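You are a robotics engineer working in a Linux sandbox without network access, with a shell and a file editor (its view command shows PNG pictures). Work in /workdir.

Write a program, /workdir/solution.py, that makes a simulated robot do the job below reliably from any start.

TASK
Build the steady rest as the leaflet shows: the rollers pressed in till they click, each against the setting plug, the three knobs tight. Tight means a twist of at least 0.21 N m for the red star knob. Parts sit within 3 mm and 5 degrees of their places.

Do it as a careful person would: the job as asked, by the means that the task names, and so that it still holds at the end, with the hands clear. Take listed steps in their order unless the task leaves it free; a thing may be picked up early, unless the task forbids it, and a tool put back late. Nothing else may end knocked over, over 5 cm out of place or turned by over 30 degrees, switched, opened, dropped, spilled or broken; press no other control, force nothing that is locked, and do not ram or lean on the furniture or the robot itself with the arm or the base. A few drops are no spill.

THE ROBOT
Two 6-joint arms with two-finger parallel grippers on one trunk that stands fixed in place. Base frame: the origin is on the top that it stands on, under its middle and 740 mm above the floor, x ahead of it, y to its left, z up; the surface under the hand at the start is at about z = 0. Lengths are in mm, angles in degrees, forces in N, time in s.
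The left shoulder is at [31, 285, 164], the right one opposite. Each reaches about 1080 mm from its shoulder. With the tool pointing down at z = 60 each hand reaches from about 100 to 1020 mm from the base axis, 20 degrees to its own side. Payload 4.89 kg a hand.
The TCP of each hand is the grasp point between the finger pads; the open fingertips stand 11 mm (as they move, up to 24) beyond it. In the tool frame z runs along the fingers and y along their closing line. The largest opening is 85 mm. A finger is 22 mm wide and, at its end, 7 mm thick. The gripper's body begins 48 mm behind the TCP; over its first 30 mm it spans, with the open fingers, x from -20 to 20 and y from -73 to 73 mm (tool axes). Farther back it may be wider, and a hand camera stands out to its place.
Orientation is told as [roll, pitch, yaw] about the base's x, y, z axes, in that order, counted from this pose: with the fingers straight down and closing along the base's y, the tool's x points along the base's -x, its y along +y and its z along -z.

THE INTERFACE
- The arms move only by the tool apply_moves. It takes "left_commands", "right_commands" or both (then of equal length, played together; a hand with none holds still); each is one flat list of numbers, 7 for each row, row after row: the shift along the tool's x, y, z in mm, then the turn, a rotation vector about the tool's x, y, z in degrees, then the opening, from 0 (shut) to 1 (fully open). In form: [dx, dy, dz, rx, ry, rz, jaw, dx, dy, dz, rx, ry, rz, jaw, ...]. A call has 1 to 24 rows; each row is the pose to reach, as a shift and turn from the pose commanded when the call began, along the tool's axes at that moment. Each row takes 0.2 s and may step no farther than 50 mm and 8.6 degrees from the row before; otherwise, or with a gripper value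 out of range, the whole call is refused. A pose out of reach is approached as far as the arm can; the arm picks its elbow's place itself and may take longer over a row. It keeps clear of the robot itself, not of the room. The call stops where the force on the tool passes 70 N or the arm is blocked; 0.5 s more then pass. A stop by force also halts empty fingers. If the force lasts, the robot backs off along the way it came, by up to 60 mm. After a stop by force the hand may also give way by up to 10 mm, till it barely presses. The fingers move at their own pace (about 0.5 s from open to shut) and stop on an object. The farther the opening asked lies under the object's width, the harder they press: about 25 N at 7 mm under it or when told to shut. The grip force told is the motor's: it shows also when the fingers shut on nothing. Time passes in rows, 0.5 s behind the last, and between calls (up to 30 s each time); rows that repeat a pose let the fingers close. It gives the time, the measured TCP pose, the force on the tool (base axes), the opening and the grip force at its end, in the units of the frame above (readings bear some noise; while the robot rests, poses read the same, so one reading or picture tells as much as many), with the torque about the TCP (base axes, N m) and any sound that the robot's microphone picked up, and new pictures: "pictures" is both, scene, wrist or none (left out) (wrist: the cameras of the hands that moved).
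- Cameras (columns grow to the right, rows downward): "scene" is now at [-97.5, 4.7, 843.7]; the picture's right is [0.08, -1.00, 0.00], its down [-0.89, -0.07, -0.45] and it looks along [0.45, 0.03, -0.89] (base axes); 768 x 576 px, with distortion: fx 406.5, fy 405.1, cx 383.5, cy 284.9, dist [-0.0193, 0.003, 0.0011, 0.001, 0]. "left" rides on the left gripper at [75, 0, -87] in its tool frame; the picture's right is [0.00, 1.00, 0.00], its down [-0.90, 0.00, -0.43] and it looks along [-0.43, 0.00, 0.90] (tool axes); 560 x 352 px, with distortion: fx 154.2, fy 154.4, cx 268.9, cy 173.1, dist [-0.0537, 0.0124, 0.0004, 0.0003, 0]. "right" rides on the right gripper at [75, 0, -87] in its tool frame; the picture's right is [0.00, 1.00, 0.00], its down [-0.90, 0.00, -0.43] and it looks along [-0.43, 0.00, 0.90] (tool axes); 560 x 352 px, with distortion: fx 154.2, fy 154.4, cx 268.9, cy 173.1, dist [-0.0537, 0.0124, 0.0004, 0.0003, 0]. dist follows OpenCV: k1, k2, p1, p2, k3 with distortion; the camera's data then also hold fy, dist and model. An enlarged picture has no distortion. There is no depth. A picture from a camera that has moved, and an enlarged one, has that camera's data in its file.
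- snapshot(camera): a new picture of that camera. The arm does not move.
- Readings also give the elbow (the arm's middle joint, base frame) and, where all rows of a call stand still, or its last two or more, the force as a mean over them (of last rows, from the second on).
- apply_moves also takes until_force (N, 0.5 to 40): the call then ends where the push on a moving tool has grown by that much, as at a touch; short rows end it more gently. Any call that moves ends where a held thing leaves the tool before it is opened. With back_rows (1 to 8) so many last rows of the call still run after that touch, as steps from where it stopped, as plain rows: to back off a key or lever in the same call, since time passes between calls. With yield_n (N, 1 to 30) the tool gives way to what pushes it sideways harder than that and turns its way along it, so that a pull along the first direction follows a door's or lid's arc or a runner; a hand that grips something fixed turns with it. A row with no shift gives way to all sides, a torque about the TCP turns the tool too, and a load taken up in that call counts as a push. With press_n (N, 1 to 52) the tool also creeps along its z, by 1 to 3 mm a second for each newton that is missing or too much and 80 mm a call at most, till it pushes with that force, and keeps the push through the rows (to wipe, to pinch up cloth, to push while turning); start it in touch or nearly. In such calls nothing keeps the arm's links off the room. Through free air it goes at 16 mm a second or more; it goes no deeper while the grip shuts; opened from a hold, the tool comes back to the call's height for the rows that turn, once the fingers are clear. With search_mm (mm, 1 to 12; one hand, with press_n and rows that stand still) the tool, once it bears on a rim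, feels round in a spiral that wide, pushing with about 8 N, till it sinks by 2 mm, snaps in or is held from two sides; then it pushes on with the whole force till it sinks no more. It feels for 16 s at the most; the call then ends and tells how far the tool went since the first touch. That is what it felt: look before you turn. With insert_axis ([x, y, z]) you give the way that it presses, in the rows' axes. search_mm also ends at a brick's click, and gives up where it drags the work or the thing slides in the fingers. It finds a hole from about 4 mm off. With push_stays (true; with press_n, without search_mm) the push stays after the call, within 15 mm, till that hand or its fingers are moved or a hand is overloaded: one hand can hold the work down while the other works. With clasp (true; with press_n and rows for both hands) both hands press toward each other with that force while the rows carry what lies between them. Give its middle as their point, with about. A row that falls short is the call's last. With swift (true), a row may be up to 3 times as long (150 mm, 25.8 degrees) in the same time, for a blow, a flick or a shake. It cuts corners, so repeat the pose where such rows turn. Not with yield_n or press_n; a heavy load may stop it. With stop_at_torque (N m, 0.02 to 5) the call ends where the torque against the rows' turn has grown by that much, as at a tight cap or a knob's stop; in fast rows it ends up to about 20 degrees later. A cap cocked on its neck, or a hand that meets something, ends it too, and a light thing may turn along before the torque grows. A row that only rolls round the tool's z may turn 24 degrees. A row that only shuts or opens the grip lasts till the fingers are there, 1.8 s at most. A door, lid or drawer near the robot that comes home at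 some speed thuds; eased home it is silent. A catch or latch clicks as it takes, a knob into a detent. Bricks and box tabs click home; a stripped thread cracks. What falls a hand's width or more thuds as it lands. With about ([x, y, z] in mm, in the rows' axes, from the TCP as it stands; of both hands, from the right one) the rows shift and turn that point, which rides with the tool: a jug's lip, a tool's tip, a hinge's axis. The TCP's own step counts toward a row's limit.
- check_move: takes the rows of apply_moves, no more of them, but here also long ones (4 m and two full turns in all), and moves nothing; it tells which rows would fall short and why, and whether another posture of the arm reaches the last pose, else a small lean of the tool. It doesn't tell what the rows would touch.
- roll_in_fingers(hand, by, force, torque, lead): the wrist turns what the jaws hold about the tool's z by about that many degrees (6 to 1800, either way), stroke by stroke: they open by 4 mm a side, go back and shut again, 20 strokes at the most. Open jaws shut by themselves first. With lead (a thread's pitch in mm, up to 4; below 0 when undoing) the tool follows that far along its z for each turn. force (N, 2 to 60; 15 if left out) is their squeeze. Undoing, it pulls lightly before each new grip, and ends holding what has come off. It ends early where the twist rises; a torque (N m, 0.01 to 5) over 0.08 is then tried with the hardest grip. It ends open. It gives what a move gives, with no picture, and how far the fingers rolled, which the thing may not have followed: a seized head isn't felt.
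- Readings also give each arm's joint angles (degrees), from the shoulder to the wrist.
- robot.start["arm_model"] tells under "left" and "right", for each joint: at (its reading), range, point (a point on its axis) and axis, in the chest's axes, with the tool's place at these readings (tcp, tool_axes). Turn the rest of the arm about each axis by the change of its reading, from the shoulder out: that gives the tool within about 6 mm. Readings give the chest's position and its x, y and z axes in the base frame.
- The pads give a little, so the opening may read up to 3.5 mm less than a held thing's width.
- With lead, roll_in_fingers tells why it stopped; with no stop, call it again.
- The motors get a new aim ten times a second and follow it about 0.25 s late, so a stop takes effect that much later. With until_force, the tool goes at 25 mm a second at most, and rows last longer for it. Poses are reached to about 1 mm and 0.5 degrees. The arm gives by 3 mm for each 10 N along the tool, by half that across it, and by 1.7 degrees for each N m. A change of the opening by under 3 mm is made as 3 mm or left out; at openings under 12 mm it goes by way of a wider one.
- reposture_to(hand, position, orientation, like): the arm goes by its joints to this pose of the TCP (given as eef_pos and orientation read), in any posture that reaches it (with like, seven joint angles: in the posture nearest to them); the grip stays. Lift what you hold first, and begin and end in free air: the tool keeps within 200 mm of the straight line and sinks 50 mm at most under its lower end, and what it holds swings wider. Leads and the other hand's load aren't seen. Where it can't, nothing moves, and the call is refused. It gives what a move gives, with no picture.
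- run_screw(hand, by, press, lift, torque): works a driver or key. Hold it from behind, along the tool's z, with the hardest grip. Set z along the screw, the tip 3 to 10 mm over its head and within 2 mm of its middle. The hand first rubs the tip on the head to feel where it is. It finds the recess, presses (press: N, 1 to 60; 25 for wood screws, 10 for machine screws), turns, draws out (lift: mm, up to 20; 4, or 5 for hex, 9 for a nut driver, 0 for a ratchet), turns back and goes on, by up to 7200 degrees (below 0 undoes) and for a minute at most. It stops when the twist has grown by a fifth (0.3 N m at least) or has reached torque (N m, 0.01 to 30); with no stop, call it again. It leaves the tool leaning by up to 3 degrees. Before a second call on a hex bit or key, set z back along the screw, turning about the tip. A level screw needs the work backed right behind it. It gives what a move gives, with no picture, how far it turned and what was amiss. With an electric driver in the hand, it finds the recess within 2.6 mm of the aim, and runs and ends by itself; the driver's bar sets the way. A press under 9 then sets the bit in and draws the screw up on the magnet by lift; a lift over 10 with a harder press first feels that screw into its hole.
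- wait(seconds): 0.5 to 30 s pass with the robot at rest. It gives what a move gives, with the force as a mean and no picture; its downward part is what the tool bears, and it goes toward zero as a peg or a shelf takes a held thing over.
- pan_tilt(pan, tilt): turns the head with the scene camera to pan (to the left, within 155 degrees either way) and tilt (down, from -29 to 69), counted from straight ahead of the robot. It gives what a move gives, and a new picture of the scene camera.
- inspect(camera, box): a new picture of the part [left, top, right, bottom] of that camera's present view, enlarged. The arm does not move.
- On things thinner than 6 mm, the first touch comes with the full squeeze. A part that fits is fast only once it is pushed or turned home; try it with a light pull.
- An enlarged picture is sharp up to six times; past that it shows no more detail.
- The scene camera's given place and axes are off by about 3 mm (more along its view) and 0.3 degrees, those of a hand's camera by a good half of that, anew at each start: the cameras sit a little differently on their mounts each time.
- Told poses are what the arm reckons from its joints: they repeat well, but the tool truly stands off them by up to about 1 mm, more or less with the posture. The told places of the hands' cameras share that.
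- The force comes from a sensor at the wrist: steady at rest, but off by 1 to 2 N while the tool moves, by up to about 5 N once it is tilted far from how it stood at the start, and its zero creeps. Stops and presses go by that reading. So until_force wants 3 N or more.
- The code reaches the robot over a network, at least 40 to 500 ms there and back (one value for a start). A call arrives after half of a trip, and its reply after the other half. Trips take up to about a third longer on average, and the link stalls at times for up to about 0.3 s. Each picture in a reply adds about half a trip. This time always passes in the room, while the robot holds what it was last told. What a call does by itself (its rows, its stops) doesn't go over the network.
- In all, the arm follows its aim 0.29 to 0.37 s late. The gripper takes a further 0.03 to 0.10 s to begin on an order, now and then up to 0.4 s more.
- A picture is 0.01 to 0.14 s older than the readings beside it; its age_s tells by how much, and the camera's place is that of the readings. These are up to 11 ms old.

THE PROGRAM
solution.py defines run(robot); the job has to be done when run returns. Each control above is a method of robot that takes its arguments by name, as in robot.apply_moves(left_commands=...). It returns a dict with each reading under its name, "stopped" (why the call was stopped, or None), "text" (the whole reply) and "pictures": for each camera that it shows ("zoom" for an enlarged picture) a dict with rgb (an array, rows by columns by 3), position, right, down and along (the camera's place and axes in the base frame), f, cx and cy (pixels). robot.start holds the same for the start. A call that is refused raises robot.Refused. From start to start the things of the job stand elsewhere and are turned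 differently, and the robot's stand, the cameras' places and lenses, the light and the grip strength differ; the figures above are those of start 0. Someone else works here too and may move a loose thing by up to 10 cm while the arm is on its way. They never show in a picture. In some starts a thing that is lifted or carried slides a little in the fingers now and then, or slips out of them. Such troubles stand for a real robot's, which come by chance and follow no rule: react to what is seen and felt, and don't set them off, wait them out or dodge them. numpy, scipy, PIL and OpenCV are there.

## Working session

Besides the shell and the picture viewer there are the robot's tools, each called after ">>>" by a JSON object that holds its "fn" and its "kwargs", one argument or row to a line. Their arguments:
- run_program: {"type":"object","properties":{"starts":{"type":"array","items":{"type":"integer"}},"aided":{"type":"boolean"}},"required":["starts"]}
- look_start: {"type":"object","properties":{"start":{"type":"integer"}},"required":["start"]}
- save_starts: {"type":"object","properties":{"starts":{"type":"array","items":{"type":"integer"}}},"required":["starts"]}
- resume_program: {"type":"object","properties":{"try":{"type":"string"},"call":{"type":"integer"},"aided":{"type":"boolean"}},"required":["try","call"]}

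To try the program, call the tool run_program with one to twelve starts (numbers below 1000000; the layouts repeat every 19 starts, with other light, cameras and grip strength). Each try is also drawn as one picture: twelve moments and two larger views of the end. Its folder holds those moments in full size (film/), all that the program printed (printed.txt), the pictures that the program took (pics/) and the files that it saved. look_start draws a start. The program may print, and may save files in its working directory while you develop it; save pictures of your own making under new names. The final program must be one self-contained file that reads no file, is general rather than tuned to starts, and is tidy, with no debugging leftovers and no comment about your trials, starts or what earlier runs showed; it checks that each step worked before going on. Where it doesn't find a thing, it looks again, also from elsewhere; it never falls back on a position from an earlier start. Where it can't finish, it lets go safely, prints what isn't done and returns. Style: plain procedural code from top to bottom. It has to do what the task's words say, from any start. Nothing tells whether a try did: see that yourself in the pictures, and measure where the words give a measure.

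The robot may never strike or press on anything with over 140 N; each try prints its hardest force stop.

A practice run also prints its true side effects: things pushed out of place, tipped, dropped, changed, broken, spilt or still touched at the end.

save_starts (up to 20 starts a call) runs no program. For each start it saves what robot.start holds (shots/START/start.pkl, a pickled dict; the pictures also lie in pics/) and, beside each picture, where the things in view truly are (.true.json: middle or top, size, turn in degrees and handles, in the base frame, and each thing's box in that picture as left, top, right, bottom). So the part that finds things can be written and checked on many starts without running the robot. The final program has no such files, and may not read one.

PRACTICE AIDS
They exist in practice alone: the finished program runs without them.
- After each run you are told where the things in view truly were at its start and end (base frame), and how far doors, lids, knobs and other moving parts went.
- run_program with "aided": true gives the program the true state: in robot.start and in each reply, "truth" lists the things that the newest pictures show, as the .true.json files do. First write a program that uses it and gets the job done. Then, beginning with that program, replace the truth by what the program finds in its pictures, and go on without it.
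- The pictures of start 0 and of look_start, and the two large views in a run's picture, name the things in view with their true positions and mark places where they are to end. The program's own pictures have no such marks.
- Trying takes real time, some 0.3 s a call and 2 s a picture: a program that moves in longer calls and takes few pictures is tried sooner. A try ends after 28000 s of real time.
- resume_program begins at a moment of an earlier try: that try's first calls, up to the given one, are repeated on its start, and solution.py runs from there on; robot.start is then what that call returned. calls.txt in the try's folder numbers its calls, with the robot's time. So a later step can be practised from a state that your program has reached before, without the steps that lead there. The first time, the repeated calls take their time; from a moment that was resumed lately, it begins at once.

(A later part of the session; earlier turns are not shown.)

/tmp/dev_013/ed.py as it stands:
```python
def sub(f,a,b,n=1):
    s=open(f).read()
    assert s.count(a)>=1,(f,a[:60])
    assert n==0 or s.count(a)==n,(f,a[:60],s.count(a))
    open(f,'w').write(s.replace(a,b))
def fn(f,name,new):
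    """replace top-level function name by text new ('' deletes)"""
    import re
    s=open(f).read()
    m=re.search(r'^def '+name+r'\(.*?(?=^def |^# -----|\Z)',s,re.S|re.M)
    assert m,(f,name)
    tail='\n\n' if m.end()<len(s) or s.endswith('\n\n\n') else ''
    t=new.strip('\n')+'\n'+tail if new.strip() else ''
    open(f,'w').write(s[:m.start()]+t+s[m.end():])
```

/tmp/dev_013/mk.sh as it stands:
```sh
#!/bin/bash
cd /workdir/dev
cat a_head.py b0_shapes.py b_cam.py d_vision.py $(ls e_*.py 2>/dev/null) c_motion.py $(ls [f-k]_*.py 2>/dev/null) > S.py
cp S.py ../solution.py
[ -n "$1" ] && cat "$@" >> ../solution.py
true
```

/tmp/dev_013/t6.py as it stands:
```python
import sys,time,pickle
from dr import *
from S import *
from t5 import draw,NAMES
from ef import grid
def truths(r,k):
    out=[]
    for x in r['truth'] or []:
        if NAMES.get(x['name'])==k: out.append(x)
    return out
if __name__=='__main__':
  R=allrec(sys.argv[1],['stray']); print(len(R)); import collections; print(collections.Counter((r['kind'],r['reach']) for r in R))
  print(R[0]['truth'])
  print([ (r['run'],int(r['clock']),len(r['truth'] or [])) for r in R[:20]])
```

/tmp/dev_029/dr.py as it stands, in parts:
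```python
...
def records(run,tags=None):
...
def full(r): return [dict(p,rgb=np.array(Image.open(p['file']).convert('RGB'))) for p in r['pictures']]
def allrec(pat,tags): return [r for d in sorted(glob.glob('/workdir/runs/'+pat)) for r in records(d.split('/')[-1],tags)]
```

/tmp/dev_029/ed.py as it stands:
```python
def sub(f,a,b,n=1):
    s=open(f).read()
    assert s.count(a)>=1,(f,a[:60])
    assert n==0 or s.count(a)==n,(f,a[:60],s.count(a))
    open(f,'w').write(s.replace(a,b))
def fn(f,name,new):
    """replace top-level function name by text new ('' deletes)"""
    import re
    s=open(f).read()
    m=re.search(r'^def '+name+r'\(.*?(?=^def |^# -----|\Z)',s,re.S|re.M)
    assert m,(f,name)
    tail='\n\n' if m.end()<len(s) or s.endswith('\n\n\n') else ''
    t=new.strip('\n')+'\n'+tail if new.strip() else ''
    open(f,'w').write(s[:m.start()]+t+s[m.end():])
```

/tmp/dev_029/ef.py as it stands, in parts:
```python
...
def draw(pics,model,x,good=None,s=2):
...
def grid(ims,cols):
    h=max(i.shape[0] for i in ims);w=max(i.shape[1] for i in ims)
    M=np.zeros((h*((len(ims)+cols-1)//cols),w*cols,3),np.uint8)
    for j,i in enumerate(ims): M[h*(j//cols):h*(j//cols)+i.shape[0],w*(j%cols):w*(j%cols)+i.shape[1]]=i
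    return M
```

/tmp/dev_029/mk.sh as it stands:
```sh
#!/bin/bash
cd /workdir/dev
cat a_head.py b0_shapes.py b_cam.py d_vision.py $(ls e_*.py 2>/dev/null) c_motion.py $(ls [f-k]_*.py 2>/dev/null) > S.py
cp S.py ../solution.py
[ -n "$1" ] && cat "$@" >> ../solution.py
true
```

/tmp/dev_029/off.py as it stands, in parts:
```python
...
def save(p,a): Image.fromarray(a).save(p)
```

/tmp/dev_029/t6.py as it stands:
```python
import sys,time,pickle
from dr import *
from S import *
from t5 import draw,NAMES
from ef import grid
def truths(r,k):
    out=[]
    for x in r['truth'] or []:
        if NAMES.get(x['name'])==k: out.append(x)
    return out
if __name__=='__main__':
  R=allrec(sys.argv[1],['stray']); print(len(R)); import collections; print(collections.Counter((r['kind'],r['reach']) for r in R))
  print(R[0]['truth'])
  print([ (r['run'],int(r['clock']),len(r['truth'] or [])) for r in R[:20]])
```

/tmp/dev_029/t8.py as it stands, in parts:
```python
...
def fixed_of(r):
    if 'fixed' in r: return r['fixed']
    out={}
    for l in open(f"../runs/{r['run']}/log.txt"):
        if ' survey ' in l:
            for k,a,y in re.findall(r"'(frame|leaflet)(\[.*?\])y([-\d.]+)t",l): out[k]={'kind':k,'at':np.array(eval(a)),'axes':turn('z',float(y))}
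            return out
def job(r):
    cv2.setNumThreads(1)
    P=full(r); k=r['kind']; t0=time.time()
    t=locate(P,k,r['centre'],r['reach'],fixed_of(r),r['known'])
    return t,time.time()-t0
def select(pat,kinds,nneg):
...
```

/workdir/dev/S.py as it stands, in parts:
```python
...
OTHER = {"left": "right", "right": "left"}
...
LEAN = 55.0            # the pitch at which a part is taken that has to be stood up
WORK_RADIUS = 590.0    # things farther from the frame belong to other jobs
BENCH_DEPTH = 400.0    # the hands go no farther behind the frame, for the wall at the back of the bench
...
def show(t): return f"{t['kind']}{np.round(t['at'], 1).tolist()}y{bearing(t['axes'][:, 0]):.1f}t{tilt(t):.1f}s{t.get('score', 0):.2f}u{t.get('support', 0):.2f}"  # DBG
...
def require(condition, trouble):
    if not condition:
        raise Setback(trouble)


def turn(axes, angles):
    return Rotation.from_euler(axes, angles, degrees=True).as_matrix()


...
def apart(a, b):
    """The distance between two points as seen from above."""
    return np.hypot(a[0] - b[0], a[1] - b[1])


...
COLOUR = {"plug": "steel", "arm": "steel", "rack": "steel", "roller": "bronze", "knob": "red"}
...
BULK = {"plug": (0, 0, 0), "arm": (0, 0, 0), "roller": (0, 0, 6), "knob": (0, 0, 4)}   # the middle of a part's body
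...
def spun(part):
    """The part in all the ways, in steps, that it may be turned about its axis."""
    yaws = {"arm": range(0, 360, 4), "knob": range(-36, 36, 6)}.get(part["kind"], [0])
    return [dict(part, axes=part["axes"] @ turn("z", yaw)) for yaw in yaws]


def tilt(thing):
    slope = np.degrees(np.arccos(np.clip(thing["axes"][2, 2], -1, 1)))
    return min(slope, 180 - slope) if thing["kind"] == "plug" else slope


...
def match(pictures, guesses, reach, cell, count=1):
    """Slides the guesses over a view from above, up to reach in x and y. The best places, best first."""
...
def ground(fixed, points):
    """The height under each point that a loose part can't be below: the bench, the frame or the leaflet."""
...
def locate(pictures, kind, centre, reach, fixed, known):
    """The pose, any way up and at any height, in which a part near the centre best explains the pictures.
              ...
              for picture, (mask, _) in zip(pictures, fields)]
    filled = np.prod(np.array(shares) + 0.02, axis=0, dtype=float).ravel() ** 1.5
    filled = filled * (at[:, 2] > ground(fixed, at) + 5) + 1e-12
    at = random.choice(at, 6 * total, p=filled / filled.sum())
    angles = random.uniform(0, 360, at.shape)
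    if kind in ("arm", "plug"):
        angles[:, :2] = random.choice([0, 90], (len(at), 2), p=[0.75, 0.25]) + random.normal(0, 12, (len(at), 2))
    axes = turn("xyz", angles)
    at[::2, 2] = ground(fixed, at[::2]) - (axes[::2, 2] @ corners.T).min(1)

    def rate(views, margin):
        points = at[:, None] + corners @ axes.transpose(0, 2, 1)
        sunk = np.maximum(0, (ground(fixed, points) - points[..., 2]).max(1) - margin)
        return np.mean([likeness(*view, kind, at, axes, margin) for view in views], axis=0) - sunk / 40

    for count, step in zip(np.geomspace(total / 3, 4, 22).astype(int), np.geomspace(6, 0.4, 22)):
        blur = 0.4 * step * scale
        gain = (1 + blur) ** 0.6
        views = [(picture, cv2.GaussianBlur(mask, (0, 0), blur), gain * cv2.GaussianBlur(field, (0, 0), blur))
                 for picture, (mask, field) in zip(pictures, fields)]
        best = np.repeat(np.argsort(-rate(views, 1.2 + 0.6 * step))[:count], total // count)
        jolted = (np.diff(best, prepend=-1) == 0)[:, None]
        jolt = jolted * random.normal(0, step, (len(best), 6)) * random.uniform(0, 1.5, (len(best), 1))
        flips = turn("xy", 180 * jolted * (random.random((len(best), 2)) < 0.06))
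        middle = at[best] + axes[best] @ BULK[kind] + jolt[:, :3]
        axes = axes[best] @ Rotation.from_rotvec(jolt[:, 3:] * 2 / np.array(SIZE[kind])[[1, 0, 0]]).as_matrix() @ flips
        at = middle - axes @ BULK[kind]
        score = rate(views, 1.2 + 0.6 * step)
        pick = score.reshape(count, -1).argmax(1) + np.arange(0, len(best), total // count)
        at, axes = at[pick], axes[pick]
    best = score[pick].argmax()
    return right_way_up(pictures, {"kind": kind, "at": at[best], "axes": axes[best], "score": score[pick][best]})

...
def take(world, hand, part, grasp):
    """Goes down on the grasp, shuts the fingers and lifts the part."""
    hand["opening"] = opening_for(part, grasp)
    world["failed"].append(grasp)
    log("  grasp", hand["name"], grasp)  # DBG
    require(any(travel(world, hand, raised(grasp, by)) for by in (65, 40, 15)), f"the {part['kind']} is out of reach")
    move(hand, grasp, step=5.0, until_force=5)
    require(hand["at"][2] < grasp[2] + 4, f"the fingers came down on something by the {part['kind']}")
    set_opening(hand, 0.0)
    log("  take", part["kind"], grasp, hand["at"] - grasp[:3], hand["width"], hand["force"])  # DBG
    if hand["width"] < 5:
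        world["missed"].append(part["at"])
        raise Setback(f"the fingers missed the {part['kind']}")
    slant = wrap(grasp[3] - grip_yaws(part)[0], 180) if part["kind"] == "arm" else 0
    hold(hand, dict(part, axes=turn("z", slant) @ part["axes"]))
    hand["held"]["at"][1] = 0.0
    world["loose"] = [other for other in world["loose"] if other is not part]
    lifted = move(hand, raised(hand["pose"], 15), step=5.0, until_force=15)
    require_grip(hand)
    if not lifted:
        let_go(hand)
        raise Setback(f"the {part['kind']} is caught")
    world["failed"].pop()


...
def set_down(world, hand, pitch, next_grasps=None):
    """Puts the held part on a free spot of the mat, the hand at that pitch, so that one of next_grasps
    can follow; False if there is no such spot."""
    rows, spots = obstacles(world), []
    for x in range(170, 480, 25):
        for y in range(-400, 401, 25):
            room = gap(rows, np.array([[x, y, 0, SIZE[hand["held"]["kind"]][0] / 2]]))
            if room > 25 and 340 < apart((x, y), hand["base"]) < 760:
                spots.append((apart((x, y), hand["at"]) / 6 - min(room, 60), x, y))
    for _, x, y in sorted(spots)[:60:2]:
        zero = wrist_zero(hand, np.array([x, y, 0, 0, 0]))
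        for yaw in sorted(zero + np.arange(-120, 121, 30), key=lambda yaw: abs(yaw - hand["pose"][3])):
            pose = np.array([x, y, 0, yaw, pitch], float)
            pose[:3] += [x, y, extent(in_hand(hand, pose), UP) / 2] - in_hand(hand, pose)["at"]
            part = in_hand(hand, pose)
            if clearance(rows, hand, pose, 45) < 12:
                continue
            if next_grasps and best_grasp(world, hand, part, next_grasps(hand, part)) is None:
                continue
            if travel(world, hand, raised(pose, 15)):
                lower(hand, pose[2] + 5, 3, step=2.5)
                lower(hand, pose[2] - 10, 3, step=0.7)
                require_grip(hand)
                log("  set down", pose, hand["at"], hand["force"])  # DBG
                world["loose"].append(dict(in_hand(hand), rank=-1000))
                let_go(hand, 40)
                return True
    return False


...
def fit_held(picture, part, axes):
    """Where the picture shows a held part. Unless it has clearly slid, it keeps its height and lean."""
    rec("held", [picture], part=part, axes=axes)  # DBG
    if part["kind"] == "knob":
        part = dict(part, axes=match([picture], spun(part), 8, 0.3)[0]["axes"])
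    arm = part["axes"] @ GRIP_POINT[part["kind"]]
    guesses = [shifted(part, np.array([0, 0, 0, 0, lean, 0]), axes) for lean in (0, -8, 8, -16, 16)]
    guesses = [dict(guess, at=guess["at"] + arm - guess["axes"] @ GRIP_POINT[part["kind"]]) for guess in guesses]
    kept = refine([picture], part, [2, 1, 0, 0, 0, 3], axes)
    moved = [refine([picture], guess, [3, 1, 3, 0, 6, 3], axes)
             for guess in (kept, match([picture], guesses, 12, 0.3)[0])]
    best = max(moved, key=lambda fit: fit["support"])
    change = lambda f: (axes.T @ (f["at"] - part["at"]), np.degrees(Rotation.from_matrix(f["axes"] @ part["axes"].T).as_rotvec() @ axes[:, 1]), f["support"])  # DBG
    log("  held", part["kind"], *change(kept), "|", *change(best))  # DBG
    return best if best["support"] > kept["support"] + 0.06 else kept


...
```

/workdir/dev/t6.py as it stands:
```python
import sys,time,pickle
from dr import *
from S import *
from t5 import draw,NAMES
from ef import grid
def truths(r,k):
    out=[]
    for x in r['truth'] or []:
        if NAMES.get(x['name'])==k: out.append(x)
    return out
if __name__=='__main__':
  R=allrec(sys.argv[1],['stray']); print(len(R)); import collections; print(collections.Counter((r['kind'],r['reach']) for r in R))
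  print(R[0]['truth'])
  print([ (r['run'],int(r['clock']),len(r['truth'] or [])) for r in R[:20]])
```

```bash
cd /workdir/dev && python - <<'EOF'
from ed import sub
import glob
def where(a):
    fs=[f for f in sorted(glob.glob('[a-i]*_*.py')) if a in open(f).read()]
    assert len(fs)==1,(a,fs)
    return fs[0]
def S(a,b,n=1): sub(where(a),a,b,n)
S('''            if room > 25 and 340 < apart((x, y), hand["base"]) < 760:
''','''            if (room > 25 and 340 < apart((x, y), hand["base"]) < 760
                    and apart((x, y), world["hands"][OTHER[hand["name"]]]["base"]) > SHOULDER_SWEEP):
''')
S('''WORK_RADIUS = 590.0 ''','''SHOULDER_SWEEP = 260.0 # an upper arm passes low over the bench, up to this far from its base
WORK_RADIUS = 590.0 ''')
S('SHOULDER_SWEEP = 260.0 # an','BASE_ROOM = 260.0      # an')
S('> SHOULDER_SWEEP)','> BASE_ROOM)')
S('''    require(hand["at"][2] < grasp[2] + 4, f"the fingers came down on something by the {part['kind']}")
''','''    require(hand["at"][2] < grasp[2] + 4 + abs(grasp[4]) / 20,
            f"the fingers came down on something by the {part['kind']}")
''')
EOF
./mk.sh; python lint.py S.py; time python t8.py '01[46]*' arm,plug 12 0.36 2>&1 | tail -30
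```

```text
unused top: []
long: []
14 014_start16 216 arm 40 [1.4 0.6 0.7] z7 t168/180 0.86 BAD
pos 20 105 0.48p90 0.49p90 0.51p90 0.52p90 0.52p90 0.53p90 0.53p90 0.53p90 0.53p90 0.53p90 0.54a90 0.54p90 0.54p90 0.55a90
neg 20 9 0.85a 0.85a 0.81a 0.74a 0.68a 0.37a 0.37a 0.22p 0.22a
pos 110 1 0.53a90
neg 110 0
time 7.0615173290515765
real	6m53.442s
user	12m47.573s
sys	0m47.253s
```

```bash
cd /workdir; for s in 35 37 49 ; do echo "== $s"; grep -v "no route" runs/030_start$s/log.txt | grep -B4 -A1 SETBACK | cut -c1-170; done
```

```text
== 35
56   ident plug[67.2, -112.5, 26.0]y-0.2t0.0s0.69u0.62 
56   grasp right [67.22, -112.53, 53.0, 75.0, 0.0]
63   take plug [67.22, -112.53, 53.0, 75.0, 0.0] [0.28, 0.03, 0.4] 29.6 [0.7, -0.1, 0.0]
67   held plug [-0.19, -0.41, -0.0] -0.0 0.17 | [0.4, 0.28, 1.39] -5.62 0.33
67 SETBACK the plug has shifted in the fingers
75   set down [370.06, 200.08, 53.4, 52.29, 0.2] [370.5, 199.7, 56.9] [0.3, 0.1, -3.1]
--
121   ident plug[370.2, 199.1, 26.0]y0.1t0.0s0.52u0.53 
121   grasp right [370.16, 199.1, 53.0, 60.0, 0.0]
130   take plug [370.16, 199.1, 53.0, 60.0, 0.0] [0.04, 0.3, 0.4] 30.0 [0.3, -0.5, -0.2]
131   ! None stopped in row 9 (right hand): the held thing left the tool; the commanded pose is now the measured one [293.7, 55.1, 119.4]
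134 SETBACK the plug slipped out of the fingers
149 survey ['frame[255.1, -7.0, 32.0]y-0.0t0.0s0.57u0.87', 'leaflet[461.1, -7.1, 0.0]y0.0t0.0s0.89u0.00', 'rack[344.5, -270.5, 7.5]y-0.0t0.0s0.80u0.41', 'arm[130.4, 156.0
--
441   ident roller[400.3, -151.8, 12.0]y-0.1t0.0s0.85u0.68 
441   grasp right [400.28, -151.84, 40.0, 75.0, 0.0]
447   take roller [400.28, -151.84, 40.0, 75.0, 0.0] [0.02, -0.36, 0.2] 21.7 [-0.2, 0.6, -0.2]
449   ! None stopped in row 8 (right hand): the held thing left the tool; the commanded pose is now the measured one [314.9, -138.7, 119.9]
451 SETBACK the roller slipped out of the fingers
464 survey ['frame[255.4, -6.8, 32.0]y-0.1t0.0s0.46u0.78', 'leaflet[461.4, -7.2, 0.0]y0.0t0.0s0.87u0.00', 'rack[344.5, -270.6, 7.5]y-0.0t0.0s0.79u0.41', 'roller[298.9, -1
== 37
150 STEP set_arm 180
156   ident arm[405.3, 255.7, 7.0]y111.1t0.0s0.71u0.91 0.5699999928474426
196 calib left 0.79 [-0.31, -1.09] [-0.02, -0.92, 3.01, 0.03, -0.13, -0.0] [0.09, -0.07, -0.29, 0.01, 0.2, 0.03]
196   grasp left [400.91, 272.37, 24.5, 111.06, 0.0]
203 SETBACK the fingers came down on something by the arm
218 survey ['frame[255.4, 144.7, 32.0]y-0.1t0.0s0.49u0.50', 'leaflet[459.4, 144.3, 0.0]y0.0t0.0s0.89u0.00', 'rack[344.3, -117.5, 7.5]y0.0t0.0s0.78u0.73', 'arm[399.2, 260.
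== 49
60   ident plug[210.8, -138.9, 26.0]y-0.1t0.0s0.76u0.65 
60   grasp right [210.84, -138.92, 53.0, 45.0, 0.0]
69   take plug [210.84, -138.92, 53.0, 45.0, 0.0] [0.16, 0.32, 0.3] 29.7 [-1.0, 0.0, 0.8]
74   held plug [-0.34, 0.41, 0.0] -0.0 0.14 | [2.3, 0.3, 1.01] -3.63 0.32
74 SETBACK the plug has shifted in the fingers
83   set down [320.18, 250.29, 53.3, 58.03, -0.2] [320.2, 250.2, 57.9] [0.6, 0.3, -2.4]
--
127   seat plug[307.0, 38.8, 44.0]y0.2t0.0s0.36u0.14 [-2.96, -1.86, 0.0] | dz 0.6 tilt 0.85 u 0.14
134   ident plug[319.9, 250.0, 26.0]y-0.0t0.0s0.66u0.61 
134   grasp right [319.92, 250.05, 53.0, 0.0, 0.0]
142   take plug [319.92, 250.05, 53.0, 0.0, 0.0] [-0.92, 0.55, 0.1] 0.0 [-0.4, -0.3, -0.2]
142 SETBACK the fingers missed the plug
159 survey ['frame[313.6, 41.5, 32.0]y-0.1t0.0s0.57u0.70', 'leaflet[463.6, 179.3, 0.0]y5.0t0.0s0.74u0.00', 'rack[402.0, -223.5, 7.5]y0.1t0.0s0.74u0.40', 'plug[384.8, 303.
--
334   ident arm[145.5, 216.6, 7.0]y-52.5t0.0s0.84u0.86 0.30000001192092896
334   grasp right [134.52, 230.91, 25.0, -52.55, 0.0]
343   take arm [134.52, 230.91, 25.0, -52.55, 0.0] [-0.62, 0.29, 0.7] 21.9 [-0.7, -0.2, 1.5]
344   ! thud stopped in row 19 (right hand): the held thing left the tool; the commanded pose is now the measured one [211.9, 140.2, 119.1]
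349 SETBACK the arm slipped out of the fingers
365 survey ['frame[313.7, 41.5, 32.0]y-0.1t0.0s0.51u0.68', 'leaflet[463.7, 179.2, 0.0]y5.0t0.0s0.74u0.00', 'rack[402.1, -223.4, 7.5]y-0.1t0.0s0.74u0.42', 'arm[215.6, 326.
--
589   ident roller[331.7, -370.1, 12.0]y-0.0t0.0s0.80u0.81 
589   grasp right [331.66, -370.09, 40.0, 0.0, 0.0]
600   take roller [331.66, -370.09, 40.0, 0.0, 0.0] [-0.26, -0.21, 0.3] 21.9 [-0.1, -0.5, 0.5]
602   ! thud stopped in row 11 (right hand): the held thing left the tool; the commanded pose is now the measured one [379.8, -224.9, 119.6]
605 SETBACK the roller slipped out of the fingers
620 survey ['frame[313.8, 41.5, 32.0]y-0.0t0.0s0.44u0.57', 'leaflet[463.8, 179.4, 0.0]y5.0t0.0s0.73u0.00', 'rack[402.5, -222.1, 7.5]y-0.2t0.0s0.80u0.41', 'roller[308.3, -
--
862   ident knob[113.1, -101.8, 12.0]y29.8t0.0s0.87u0.83 
862   grasp right [113.14, -101.81, 34.0, 75.0, 0.0]
869   take knob [113.14, -101.81, 34.0, 75.0, 0.0] [0.26, -0.29, 0.4] 30.0 [0.2, -1.0, 0.3]
875   held knob [0.23, 0.11, 0.0] -0.0 0.18 | [2.2, -0.3, -0.23] 7.92 0.37
875 SETBACK the knob has shifted in the fingers
884   set down [345.22, 249.99, 34.43, 176.34, 0.3] [345.5, 249.6, 36.5] [0.2, -1.1, 0.7]
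```

```bash
cd /workdir/dev && ./mk.sh && python lint.py S.py && grep -n "BASE_ROOM" S.py && cat > t16.py <<'EOF'
from t6 import *
import S
S.rec=lambda *a,**k:None; S.log=lambda *a:None
R=allrec('0[23]*',['held']); print(len(R))
out=[]
for r in R:
    P=full(r)[0]
    t=S.fit_held(P,r['part'],r['axes'])
    d=r['axes'].T@(t['at']-r['part']['at'])
    out.append((t['support'],r,t,d))
out.sort(key=lambda o:o[0])
for u,r,t,d in out[:14]: print(r['run'],int(r['clock']),t['kind'],f"{u:.2f}",d.round(1),f"{tilt(t):.1f}")
print('moved')
for u,r,t,d in out:
    if np.linalg.norm(d)>2.5 or tilt(t)>4: print(r['run'],int(r['clock']),t['kind'],f"{u:.2f}",d.round(1),f"{tilt(t):.1f}")
ims=[draw(full(r)[0],r['part']) for u,r,t,d in out[:6]]
Image.fromarray(grid(ims,3)).save('../view/a.png')
EOF
time python t16.py
```

```text
unused top: []
long: []
21:BASE_ROOM = 260.0      # an upper arm passes low over the bench, up to this far from its base
1198:                    and apart((x, y), world["hands"][OTHER[hand["name"]]]["base"]) > BASE_ROOM):
233
030_start49 73 plug 0.32 [2.3 0.3 1. ] 3.6
030_start35 66 plug 0.33 [0.4 0.3 1.4] 5.6
030_start49 875 knob 0.37 [ 2.2 -0.3 -0.2] 8.0
029_start22 572 knob 0.57 [0.9 0.5 0. ] 0.3
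029_start22 848 knob 0.58 [ 1.   0.3 -0. ] 0.0
029_start26 499 knob 0.60 [-0.5 -0.5  0. ] 0.1
029_start24 849 knob 0.62 [-1.5 -0.  -0. ] 0.0
029_start21 1111 knob 0.63 [-0.9  1.3 -0. ] 0.1
029_start21 692 knob 0.63 [ 0.7  0.1 -0. ] 0.5
029_start27 728 knob 0.63 [-1.1  0.6 -0. ] 0.1
029_start29 661 knob 0.64 [ 0.  -0.1 -0. ] 0.2
029_start19 647 knob 0.64 [-0.7  0.   0. ] 0.1
029_start29 466 knob 0.64 [-0.6  0.  -0. ] 0.4
029_start28 468 knob 0.65 [0.5 0.  0. ] 0.0
moved
030_start49 73 plug 0.32 [2.3 0.3 1. ] 3.6
030_start35 66 plug 0.33 [0.4 0.3 1.4] 5.6
030_start49 875 knob 0.37 [ 2.2 -0.3 -0.2] 8.0
030_start32 674 knob 0.72 [-0.  -0.1  2.6] 0.6
030_start49 556 roller 0.80 [0.3 0.5 2.5] 0.3
029_start25 334 arm 0.81 [-0.5  0.1  2.7] 2.8
028_start6 1320 roller 0.86 [0.6 0.  2.9] 0.8
030_start49 286 arm 0.88 [-0.2  0.5  2.9] 3.6
030_start30 203 arm 0.89 [-1.1 -0.   3.1] 4.6
030_start34 179 arm 0.89 [-0.9  0.4  2.7] 3.2
real	0m20.014s
user	0m26.179s
sys	0m0.779s
```

View /workdir/view/a.png

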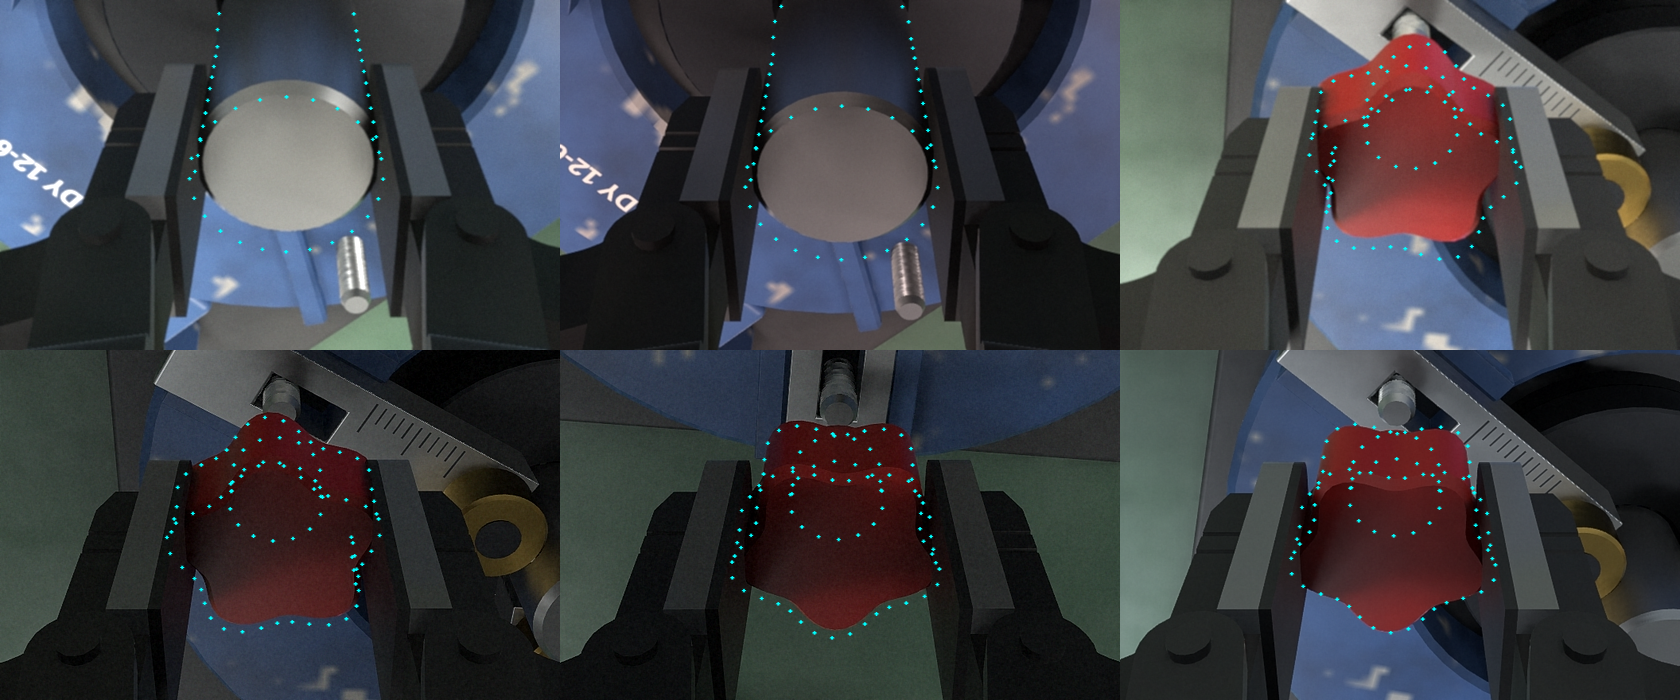

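```bash
cd /workdir/dev && cp S.py S_old.py && python - <<'EOF'
from ed import sub
import glob
def where(a):
    fs=[f for f in sorted(glob.glob('[a-i]*_*.py')) if a in open(f).read()]
    assert len(fs)==1,(a,fs)
    return fs[0]
def S(a,b,n=1): sub(where(a),a,b,n)
S('''    if part["kind"] == "knob":
        part = dict(part, axes=match([picture], spun(part), 8, 0.3)[0]["axes"])
''','''    sunk = [dict(part, at=part["at"] + depth * axes[:, 2]) for depth in (0, 3, 6, 9)]
    if part["kind"] == "knob":
        sunk = [dict(guess, axes=match([picture], spun(guess), 8, 0.3)[0]["axes"]) for guess in sunk]
    part = sunk.pop(0)
''')
S('''             for guess in (kept, match([picture], guesses, 12, 0.3)[0])]
''','''             for guess in (kept, *sunk, match([picture], guesses, 12, 0.3)[0])]
''')
EOF
./mk.sh; cat > t17.py <<'EOF'
from t6 import *
import S,S_old
for m in (S,S_old): m.rec=lambda *a,**k:None; m.log=lambda *a:None
R=allrec('0[123]*',['held']); print(len(R))
n=0
for r in R:
    P=full(r)[0]
    a,b=[m.fit_held(P,r['part'],r['axes']) for m in (S_old,S)]
    da,db=[r['axes'].T@(t['at']-r['part']['at']) for t in (a,b)]
    if np.linalg.norm(da-db)>0.7 or b['support']<0.5: print(r['run'],int(r['clock']),a['kind'],f"{a['support']:.2f}",da.round(1),f"{tilt(a):.1f} -> {b['support']:.2f}",db.round(1),f"{tilt(b):.1f}")
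EOF
time python t17.py
```

```text
514
012_start12 116 arm 0.73 [-0.3 -0.7  0. ] 0.1 -> 0.79 [-0.7 -0.8  0.7] 0.3
014_start0 906 knob 0.44 [ 0.2  0.1 -1.2] 1.1 -> 0.44 [ 0.2  0.1 -1.2] 1.1
014_start0 1750 knob 0.46 [-0.1  0.3 -0.6] 1.1 -> 0.46 [-0.1  0.3 -0.6] 1.1
014_start11 134 arm 0.75 [ 0.6 -0.1 -0.1] 1.1 -> 0.77 [ 0.3 -0.2  0.7] 0.4
014_start16 2144 knob 0.47 [-0.  -0.4 -0.8] 1.6 -> 0.47 [-0.  -0.4 -0.8] 1.6
014_start16 2319 knob 0.45 [-0.3 -0.2  0.1] 1.3 -> 0.45 [-0.3 -0.2  0.1] 1.3
014_start5 343 arm 0.82 [ 0.5 -0.4 -0. ] 0.2 -> 0.88 [-0.5 -0.5  1.3] 0.5
014_start7 1812 knob 0.41 [ 0.6  0.7 -0.7] 1.2 -> 0.41 [ 0.6  0.7 -0.7] 1.2
014_start7 1986 knob 0.42 [ 1.3  0.5 -0.6] 1.4 -> 0.42 [ 1.3  0.5 -0.6] 1.4
016_start17 380 arm 0.79 [ 0.4  0.4 -0. ] 0.1 -> 0.86 [-0.4  0.4  0.6] 0.3
016_start6 544 arm 0.84 [-0.6 -0.3  1. ] 0.3 -> 0.85 [-1.3 -0.3  1.9] 0.4
029_start28 106 arm 0.73 [1.  0.2 0. ] 0.1 -> 0.80 [0.  0.2 0.9] 0.2
030_start35 66 plug 0.33 [0.4 0.3 1.4] 5.6 -> 0.76 [0.4 0.2 3.1] 0.3
030_start36 120 arm 0.81 [-0.1 -0.5  0. ] 0.2 -> 0.88 [-0.8 -0.5  0.7] 0.3
030_start36 373 roller 0.73 [0.8 0.2 2.3] 0.8 -> 0.80 [-0.4  0.1  3.6] 0.6
030_start49 73 plug 0.32 [2.3 0.3 1. ] 3.6 -> 0.76 [0.5 0.3 3.8] 0.5
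030_start49 875 knob 0.37 [ 2.2 -0.3 -0.2] 8.0 -> 0.67 [ 0.6 -0.5  2.1] 0.6
real	1m51.641s
user	2m21.858s
sys	0m3.115s
```

```bash
cd /workdir/dev && rm S_old.py; time timeout 560 python t8.py '016*' roller,knob 8 0.36 2>&1 | tail -30
```

```text
0 016_start10 465 roller 40 [ -8.  -25.2 -15.2] z53 t91/9 0.29 BAD
1 016_start10 539 roller 110 [ 0.9 45.8 -8.7] z53 t86/9 0.28 BAD
48 016_start3 901 roller 40 [4.9 3.2 1.1] z11 t171/90 0.43 BAD
68 016_start6 1065 roller 40 [21.7  9.  -3.5] z54 t86/14 0.26 BAD
69 016_start6 1140 roller 110 [ 21.1   2.  -17.1] z54 t72/14 0.25 BAD
71 016_start7 735 roller 110 [-17.7  15.3 -15.8] z53 t75/43 0.30 BAD
73 016_start7 1108 roller 110 [ 87.  -15.7 -29.9] z55 t74/60 0.31 BAD
pos 20 72 0.27r43 0.27r60 0.29r60 0.62r90 0.63r90 0.66r90 0.66r90 0.66r90 0.67r90 0.67r90 0.68r90 0.68r90 0.68r90 0.68r90
neg 20 2 0.24r 0.23r
pos 110 0
neg 110 6 0.42r 0.28r 0.26r 0.26r 0.26r 0.22r
time 6.434427910837634
real	4m43.422s
user	9m4.784s
sys	0m13.999s
```

```bash
cd /workdir/dev && cat > t18.py <<'EOF'
from t8 import *
want={('016_start10',465),('016_start10',539),('016_start3',901),('016_start6',1065),('016_start6',1140),('016_start7',735),('016_start7',1108)}
R=[r for r in select('016*',['roller'],0) if (r['run'],int(r['clock'])) in want]
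for r in R: r['known']=[k for k in r['known'] if COLOUR.get(k['kind'])=='bronze']
if __name__=='__main__':
  with mp.Pool(2) as pool: res=pool.map(job,R,1)
  for r,(t,_) in zip(R,res):
    x=min(r['T'],key=lambda x:np.linalg.norm(t['at']-x['centre']))
    print(r['run'],int(r['clock']),r['reach'],(t['at']-x['centre']).round(1),f"tilt {tilt(t):.0f}/{x['tilt']} {t['score']:.2f}", np.round(r['centre']), x['centre'])
EOF
time python t18.py; ./mk.sh; python lint.py S.py
```

```text
016_start10 465 40 [ 0.7  0.1 -0.6] tilt 11/9 0.82 [253.  53.  25.] [229.0, 91.0, 53.0]
016_start10 539 110 [-0.  -0.9 -0.1] tilt 11/9 0.79 [230.  92.  25.] [229.0, 91.0, 53.0]
016_start3 901 40 [4.9 3.2 1.1] tilt 171/90 0.43 [ 438. -225.   25.] [438.0, -232.0, 11.0]
016_start6 1065 40 [-0.1 -0.1 -0.3] tilt 12/14 0.94 [350. 160.  25.] [376.0, 165.0, 54.0]
016_start6 1140 110 [ 0.2 -0.3 -0.2] tilt 14/14 0.87 [372. 165.  25.] [376.0, 165.0, 54.0]
016_start7 735 110 [ 1.2 -0.2 -0.9] tilt 41/43 0.73 [275.  66.  25.] [279.0, 69.0, 53.0]
016_start7 1108 110 [ 0.7 -0.3 -0.1] tilt 63/60 0.69 [276.  69.  25.] [289.0, 82.0, 55.0]
unused top: []
long: []
real	0m23.046s
user	0m43.327s
sys	0m1.333s
```

```bash
cd /workdir/dev && awk '$1>=880 && $1<=940' ../runs/016_start3/log.txt | cut -c1-150; cat > t19.py <<'EOF'
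from t8 import *
import S
r=[r for r in records('016_start3',['stray']) if int(r['clock'])==901][0]
r['known']=[k for k in r['known'] if COLOUR.get(k['kind'])=='bronze']
P=full(r)
orig=np.random.default_rng
ims=[]
for seed in range(4):
    np.random.default_rng=lambda s,seed=seed:orig(seed)
    t=locate(P,'roller',r['centre'],r['reach'],fixed_of(r),r['known']); print(show(t))
    if seed==0: ims=[draw(p,t) for p in P]
Image.fromarray(grid(ims,3)).save('../view/a.png')
EOF
python t19.py
```

```text
883   seat arm[344.4, -117.5, 39.0]y-60.0t0.0s0.87u0.85 [0.74, 0.38, 0.0] | dz -0.95 tilt 0.53 u 0.9
883 DONE arm 3
883 STEP set_roller 60
891   ident roller[442.6, -227.0, 16.0]y-0.0t0.0s0.21u0.14 
901   stray 40 roller[438.5, -232.3, 11.0]y125.3t88.6s0.69u0.00
918   stray 15 roller[438.7, -232.4, 10.9]y132.4t90.2s0.75u0.00
roller[442.9, -228.8, 12.1]y-67.7t170.7s0.43u0.00
roller[438.5, -232.3, 11.1]y125.2t88.4s0.69u0.00
roller[442.6, -229.2, 12.0]y-77.0t172.2s0.43u0.00
roller[438.7, -232.4, 11.2]y-62.5t88.9s0.66u0.00
```

View /workdir/view/a.png

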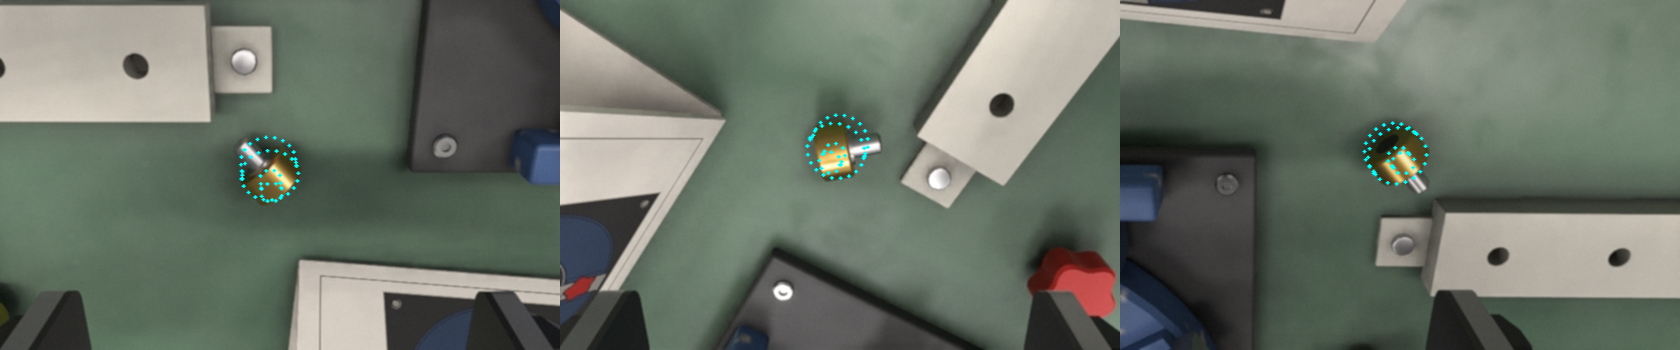

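```bash
cd /workdir/dev && python - <<'EOF'
from ed import sub
import glob
def where(a):
    fs=[f for f in sorted(glob.glob('[a-i]*_*.py')) if a in open(f).read()]
    assert len(fs)==1,(a,fs)
    return fs[0]
def S(a,b,n=1): sub(where(a),a,b,n)
S('''    at[::2, 2] = ground(''','''    at -= axes @ BULK[kind]
    at[::2, 2] = ground(''')
EOF
./mk.sh; sed -i 's/range(4)/range(8)/' t19.py; python t19.py; sed -i "s/    t=locate(P,k,r\['centre'\],r\['reach'\],fixed_of(r),r\['known'\])/    t=locate(P,k,r['centre'],r['reach'],fixed_of(r),[o for o in r['known'] if COLOUR.get(o['kind'])==COLOUR[k]])/" t8.py; time timeout 480 python t8.py '016*' roller,knob 8 0.36 2>&1 | tail -30
```

```text
roller[442.9, -228.8, 12.1]y-157.9t170.9s0.43u0.00
roller[442.6, -229.2, 12.1]y-76.6t172.3s0.43u0.00
roller[438.7, -232.5, 10.8]y-50.0t88.7s0.68u0.00
roller[438.7, -232.6, 11.1]y-27.5t88.6s0.68u0.00
roller[438.5, -232.3, 11.5]y-53.8t88.6s0.69u0.00
roller[438.6, -232.6, 10.8]y-51.0t88.4s0.67u0.00
roller[438.6, -232.3, 11.0]y-56.5t88.2s0.69u0.00
roller[438.6, -232.6, 11.2]y140.8t89.4s0.68u0.00
48 016_start3 901 roller 40 [4.9 3.2 1.1] z11 t171/90 0.43 BAD
pos 20 74 0.62r90 0.63r90 0.66r90 0.66r90 0.67r90 0.67r90 0.67r90 0.68r90 0.68r90 0.68r90 0.69r90 0.69r90 0.70r90 0.70r90
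neg 20 2 0.32r 0.00r
pos 110 4 0.69r60 0.73r43 0.79r9 0.87r14
neg 110 6 0.42r 0.28r 0.27r 0.27r 0.26r 0.23r
time 6.670679155437425
real	4m52.996s
user	9m23.747s
sys	0m14.364s
```

```bash
cd /workdir/dev && python - <<'EOF'
from ed import sub
import glob
def where(a):
    fs=[f for f in sorted(glob.glob('[a-i]*_*.py')) if a in open(f).read()]
    assert len(fs)==1,(a,fs)
    return fs[0]
def S(a,b,n=1): sub(where(a),a,b,n)
S('''        flips = turn("xy", 180 * jolted * (random.random((len(best), 2)) < 0.06))
''','''        flips = turn("xy", jolted * random.choice([0, 90, 180, 270], (len(best), 2), p=[0.88, 0.03, 0.06, 0.03]))
''')
EOF
./mk.sh; python t19.py;  time timeout 480 python t8.py '016*' roller,knob 8 0.36 2>&1 | tail -30
```

```text
roller[438.5, -232.3, 11.2]y124.3t88.2s0.69u0.00
roller[438.5, -232.2, 11.3]y125.9t88.7s0.70u0.00
roller[438.6, -232.3, 11.3]y125.1t88.6s0.69u0.00
roller[438.5, -232.2, 11.1]y132.7t89.0s0.69u0.00
roller[438.4, -232.2, 11.6]y128.4t89.3s0.69u0.00
roller[438.6, -232.3, 11.3]y130.5t88.6s0.69u0.00
roller[438.5, -232.3, 11.3]y125.4t88.6s0.70u0.00
roller[438.6, -232.3, 11.0]y130.9t88.5s0.69u0.00
pos 20 75 0.62r90 0.63r90 0.66r90 0.66r90 0.67r90 0.67r90 0.67r90 0.67r90 0.68r90 0.68r90 0.68r90 0.69r90 0.70r90 0.70r90
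neg 20 2 0.32r 0.00r
pos 110 4 0.69r60 0.73r43 0.79r9 0.87r14
neg 110 6 0.42r 0.28r 0.26r 0.26r 0.25r 0.22r
time 6.695324760743941
real	4m54.088s
user	9m26.881s
sys	0m13.572s
```

```bash
cd /workdir/dev && time timeout 570 python t8.py '01[46]*' arm,plug 6 0.36 2>&1 | tail -30
```

```text
pos 20 106 0.49p90 0.51p90 0.52p90 0.52p90 0.52p90 0.53p90 0.53p90 0.53p90 0.53p90 0.53p90 0.54a90 0.54p90 0.55a90 0.55a90
neg 20 6 0.85a 0.85a 0.81a 0.74a 0.68a 0.21p
pos 110 1 0.53a90
neg 110 0
time 7.568726318072429
real	7m12.650s
user	13m18.711s
sys	0m52.356s
```

```bash
cd /workdir/dev && ./mk.sh && python lint.py S.py && cp -r /workdir/dev /tmp/dev_032
```

```text
unused top: []
long: []
```

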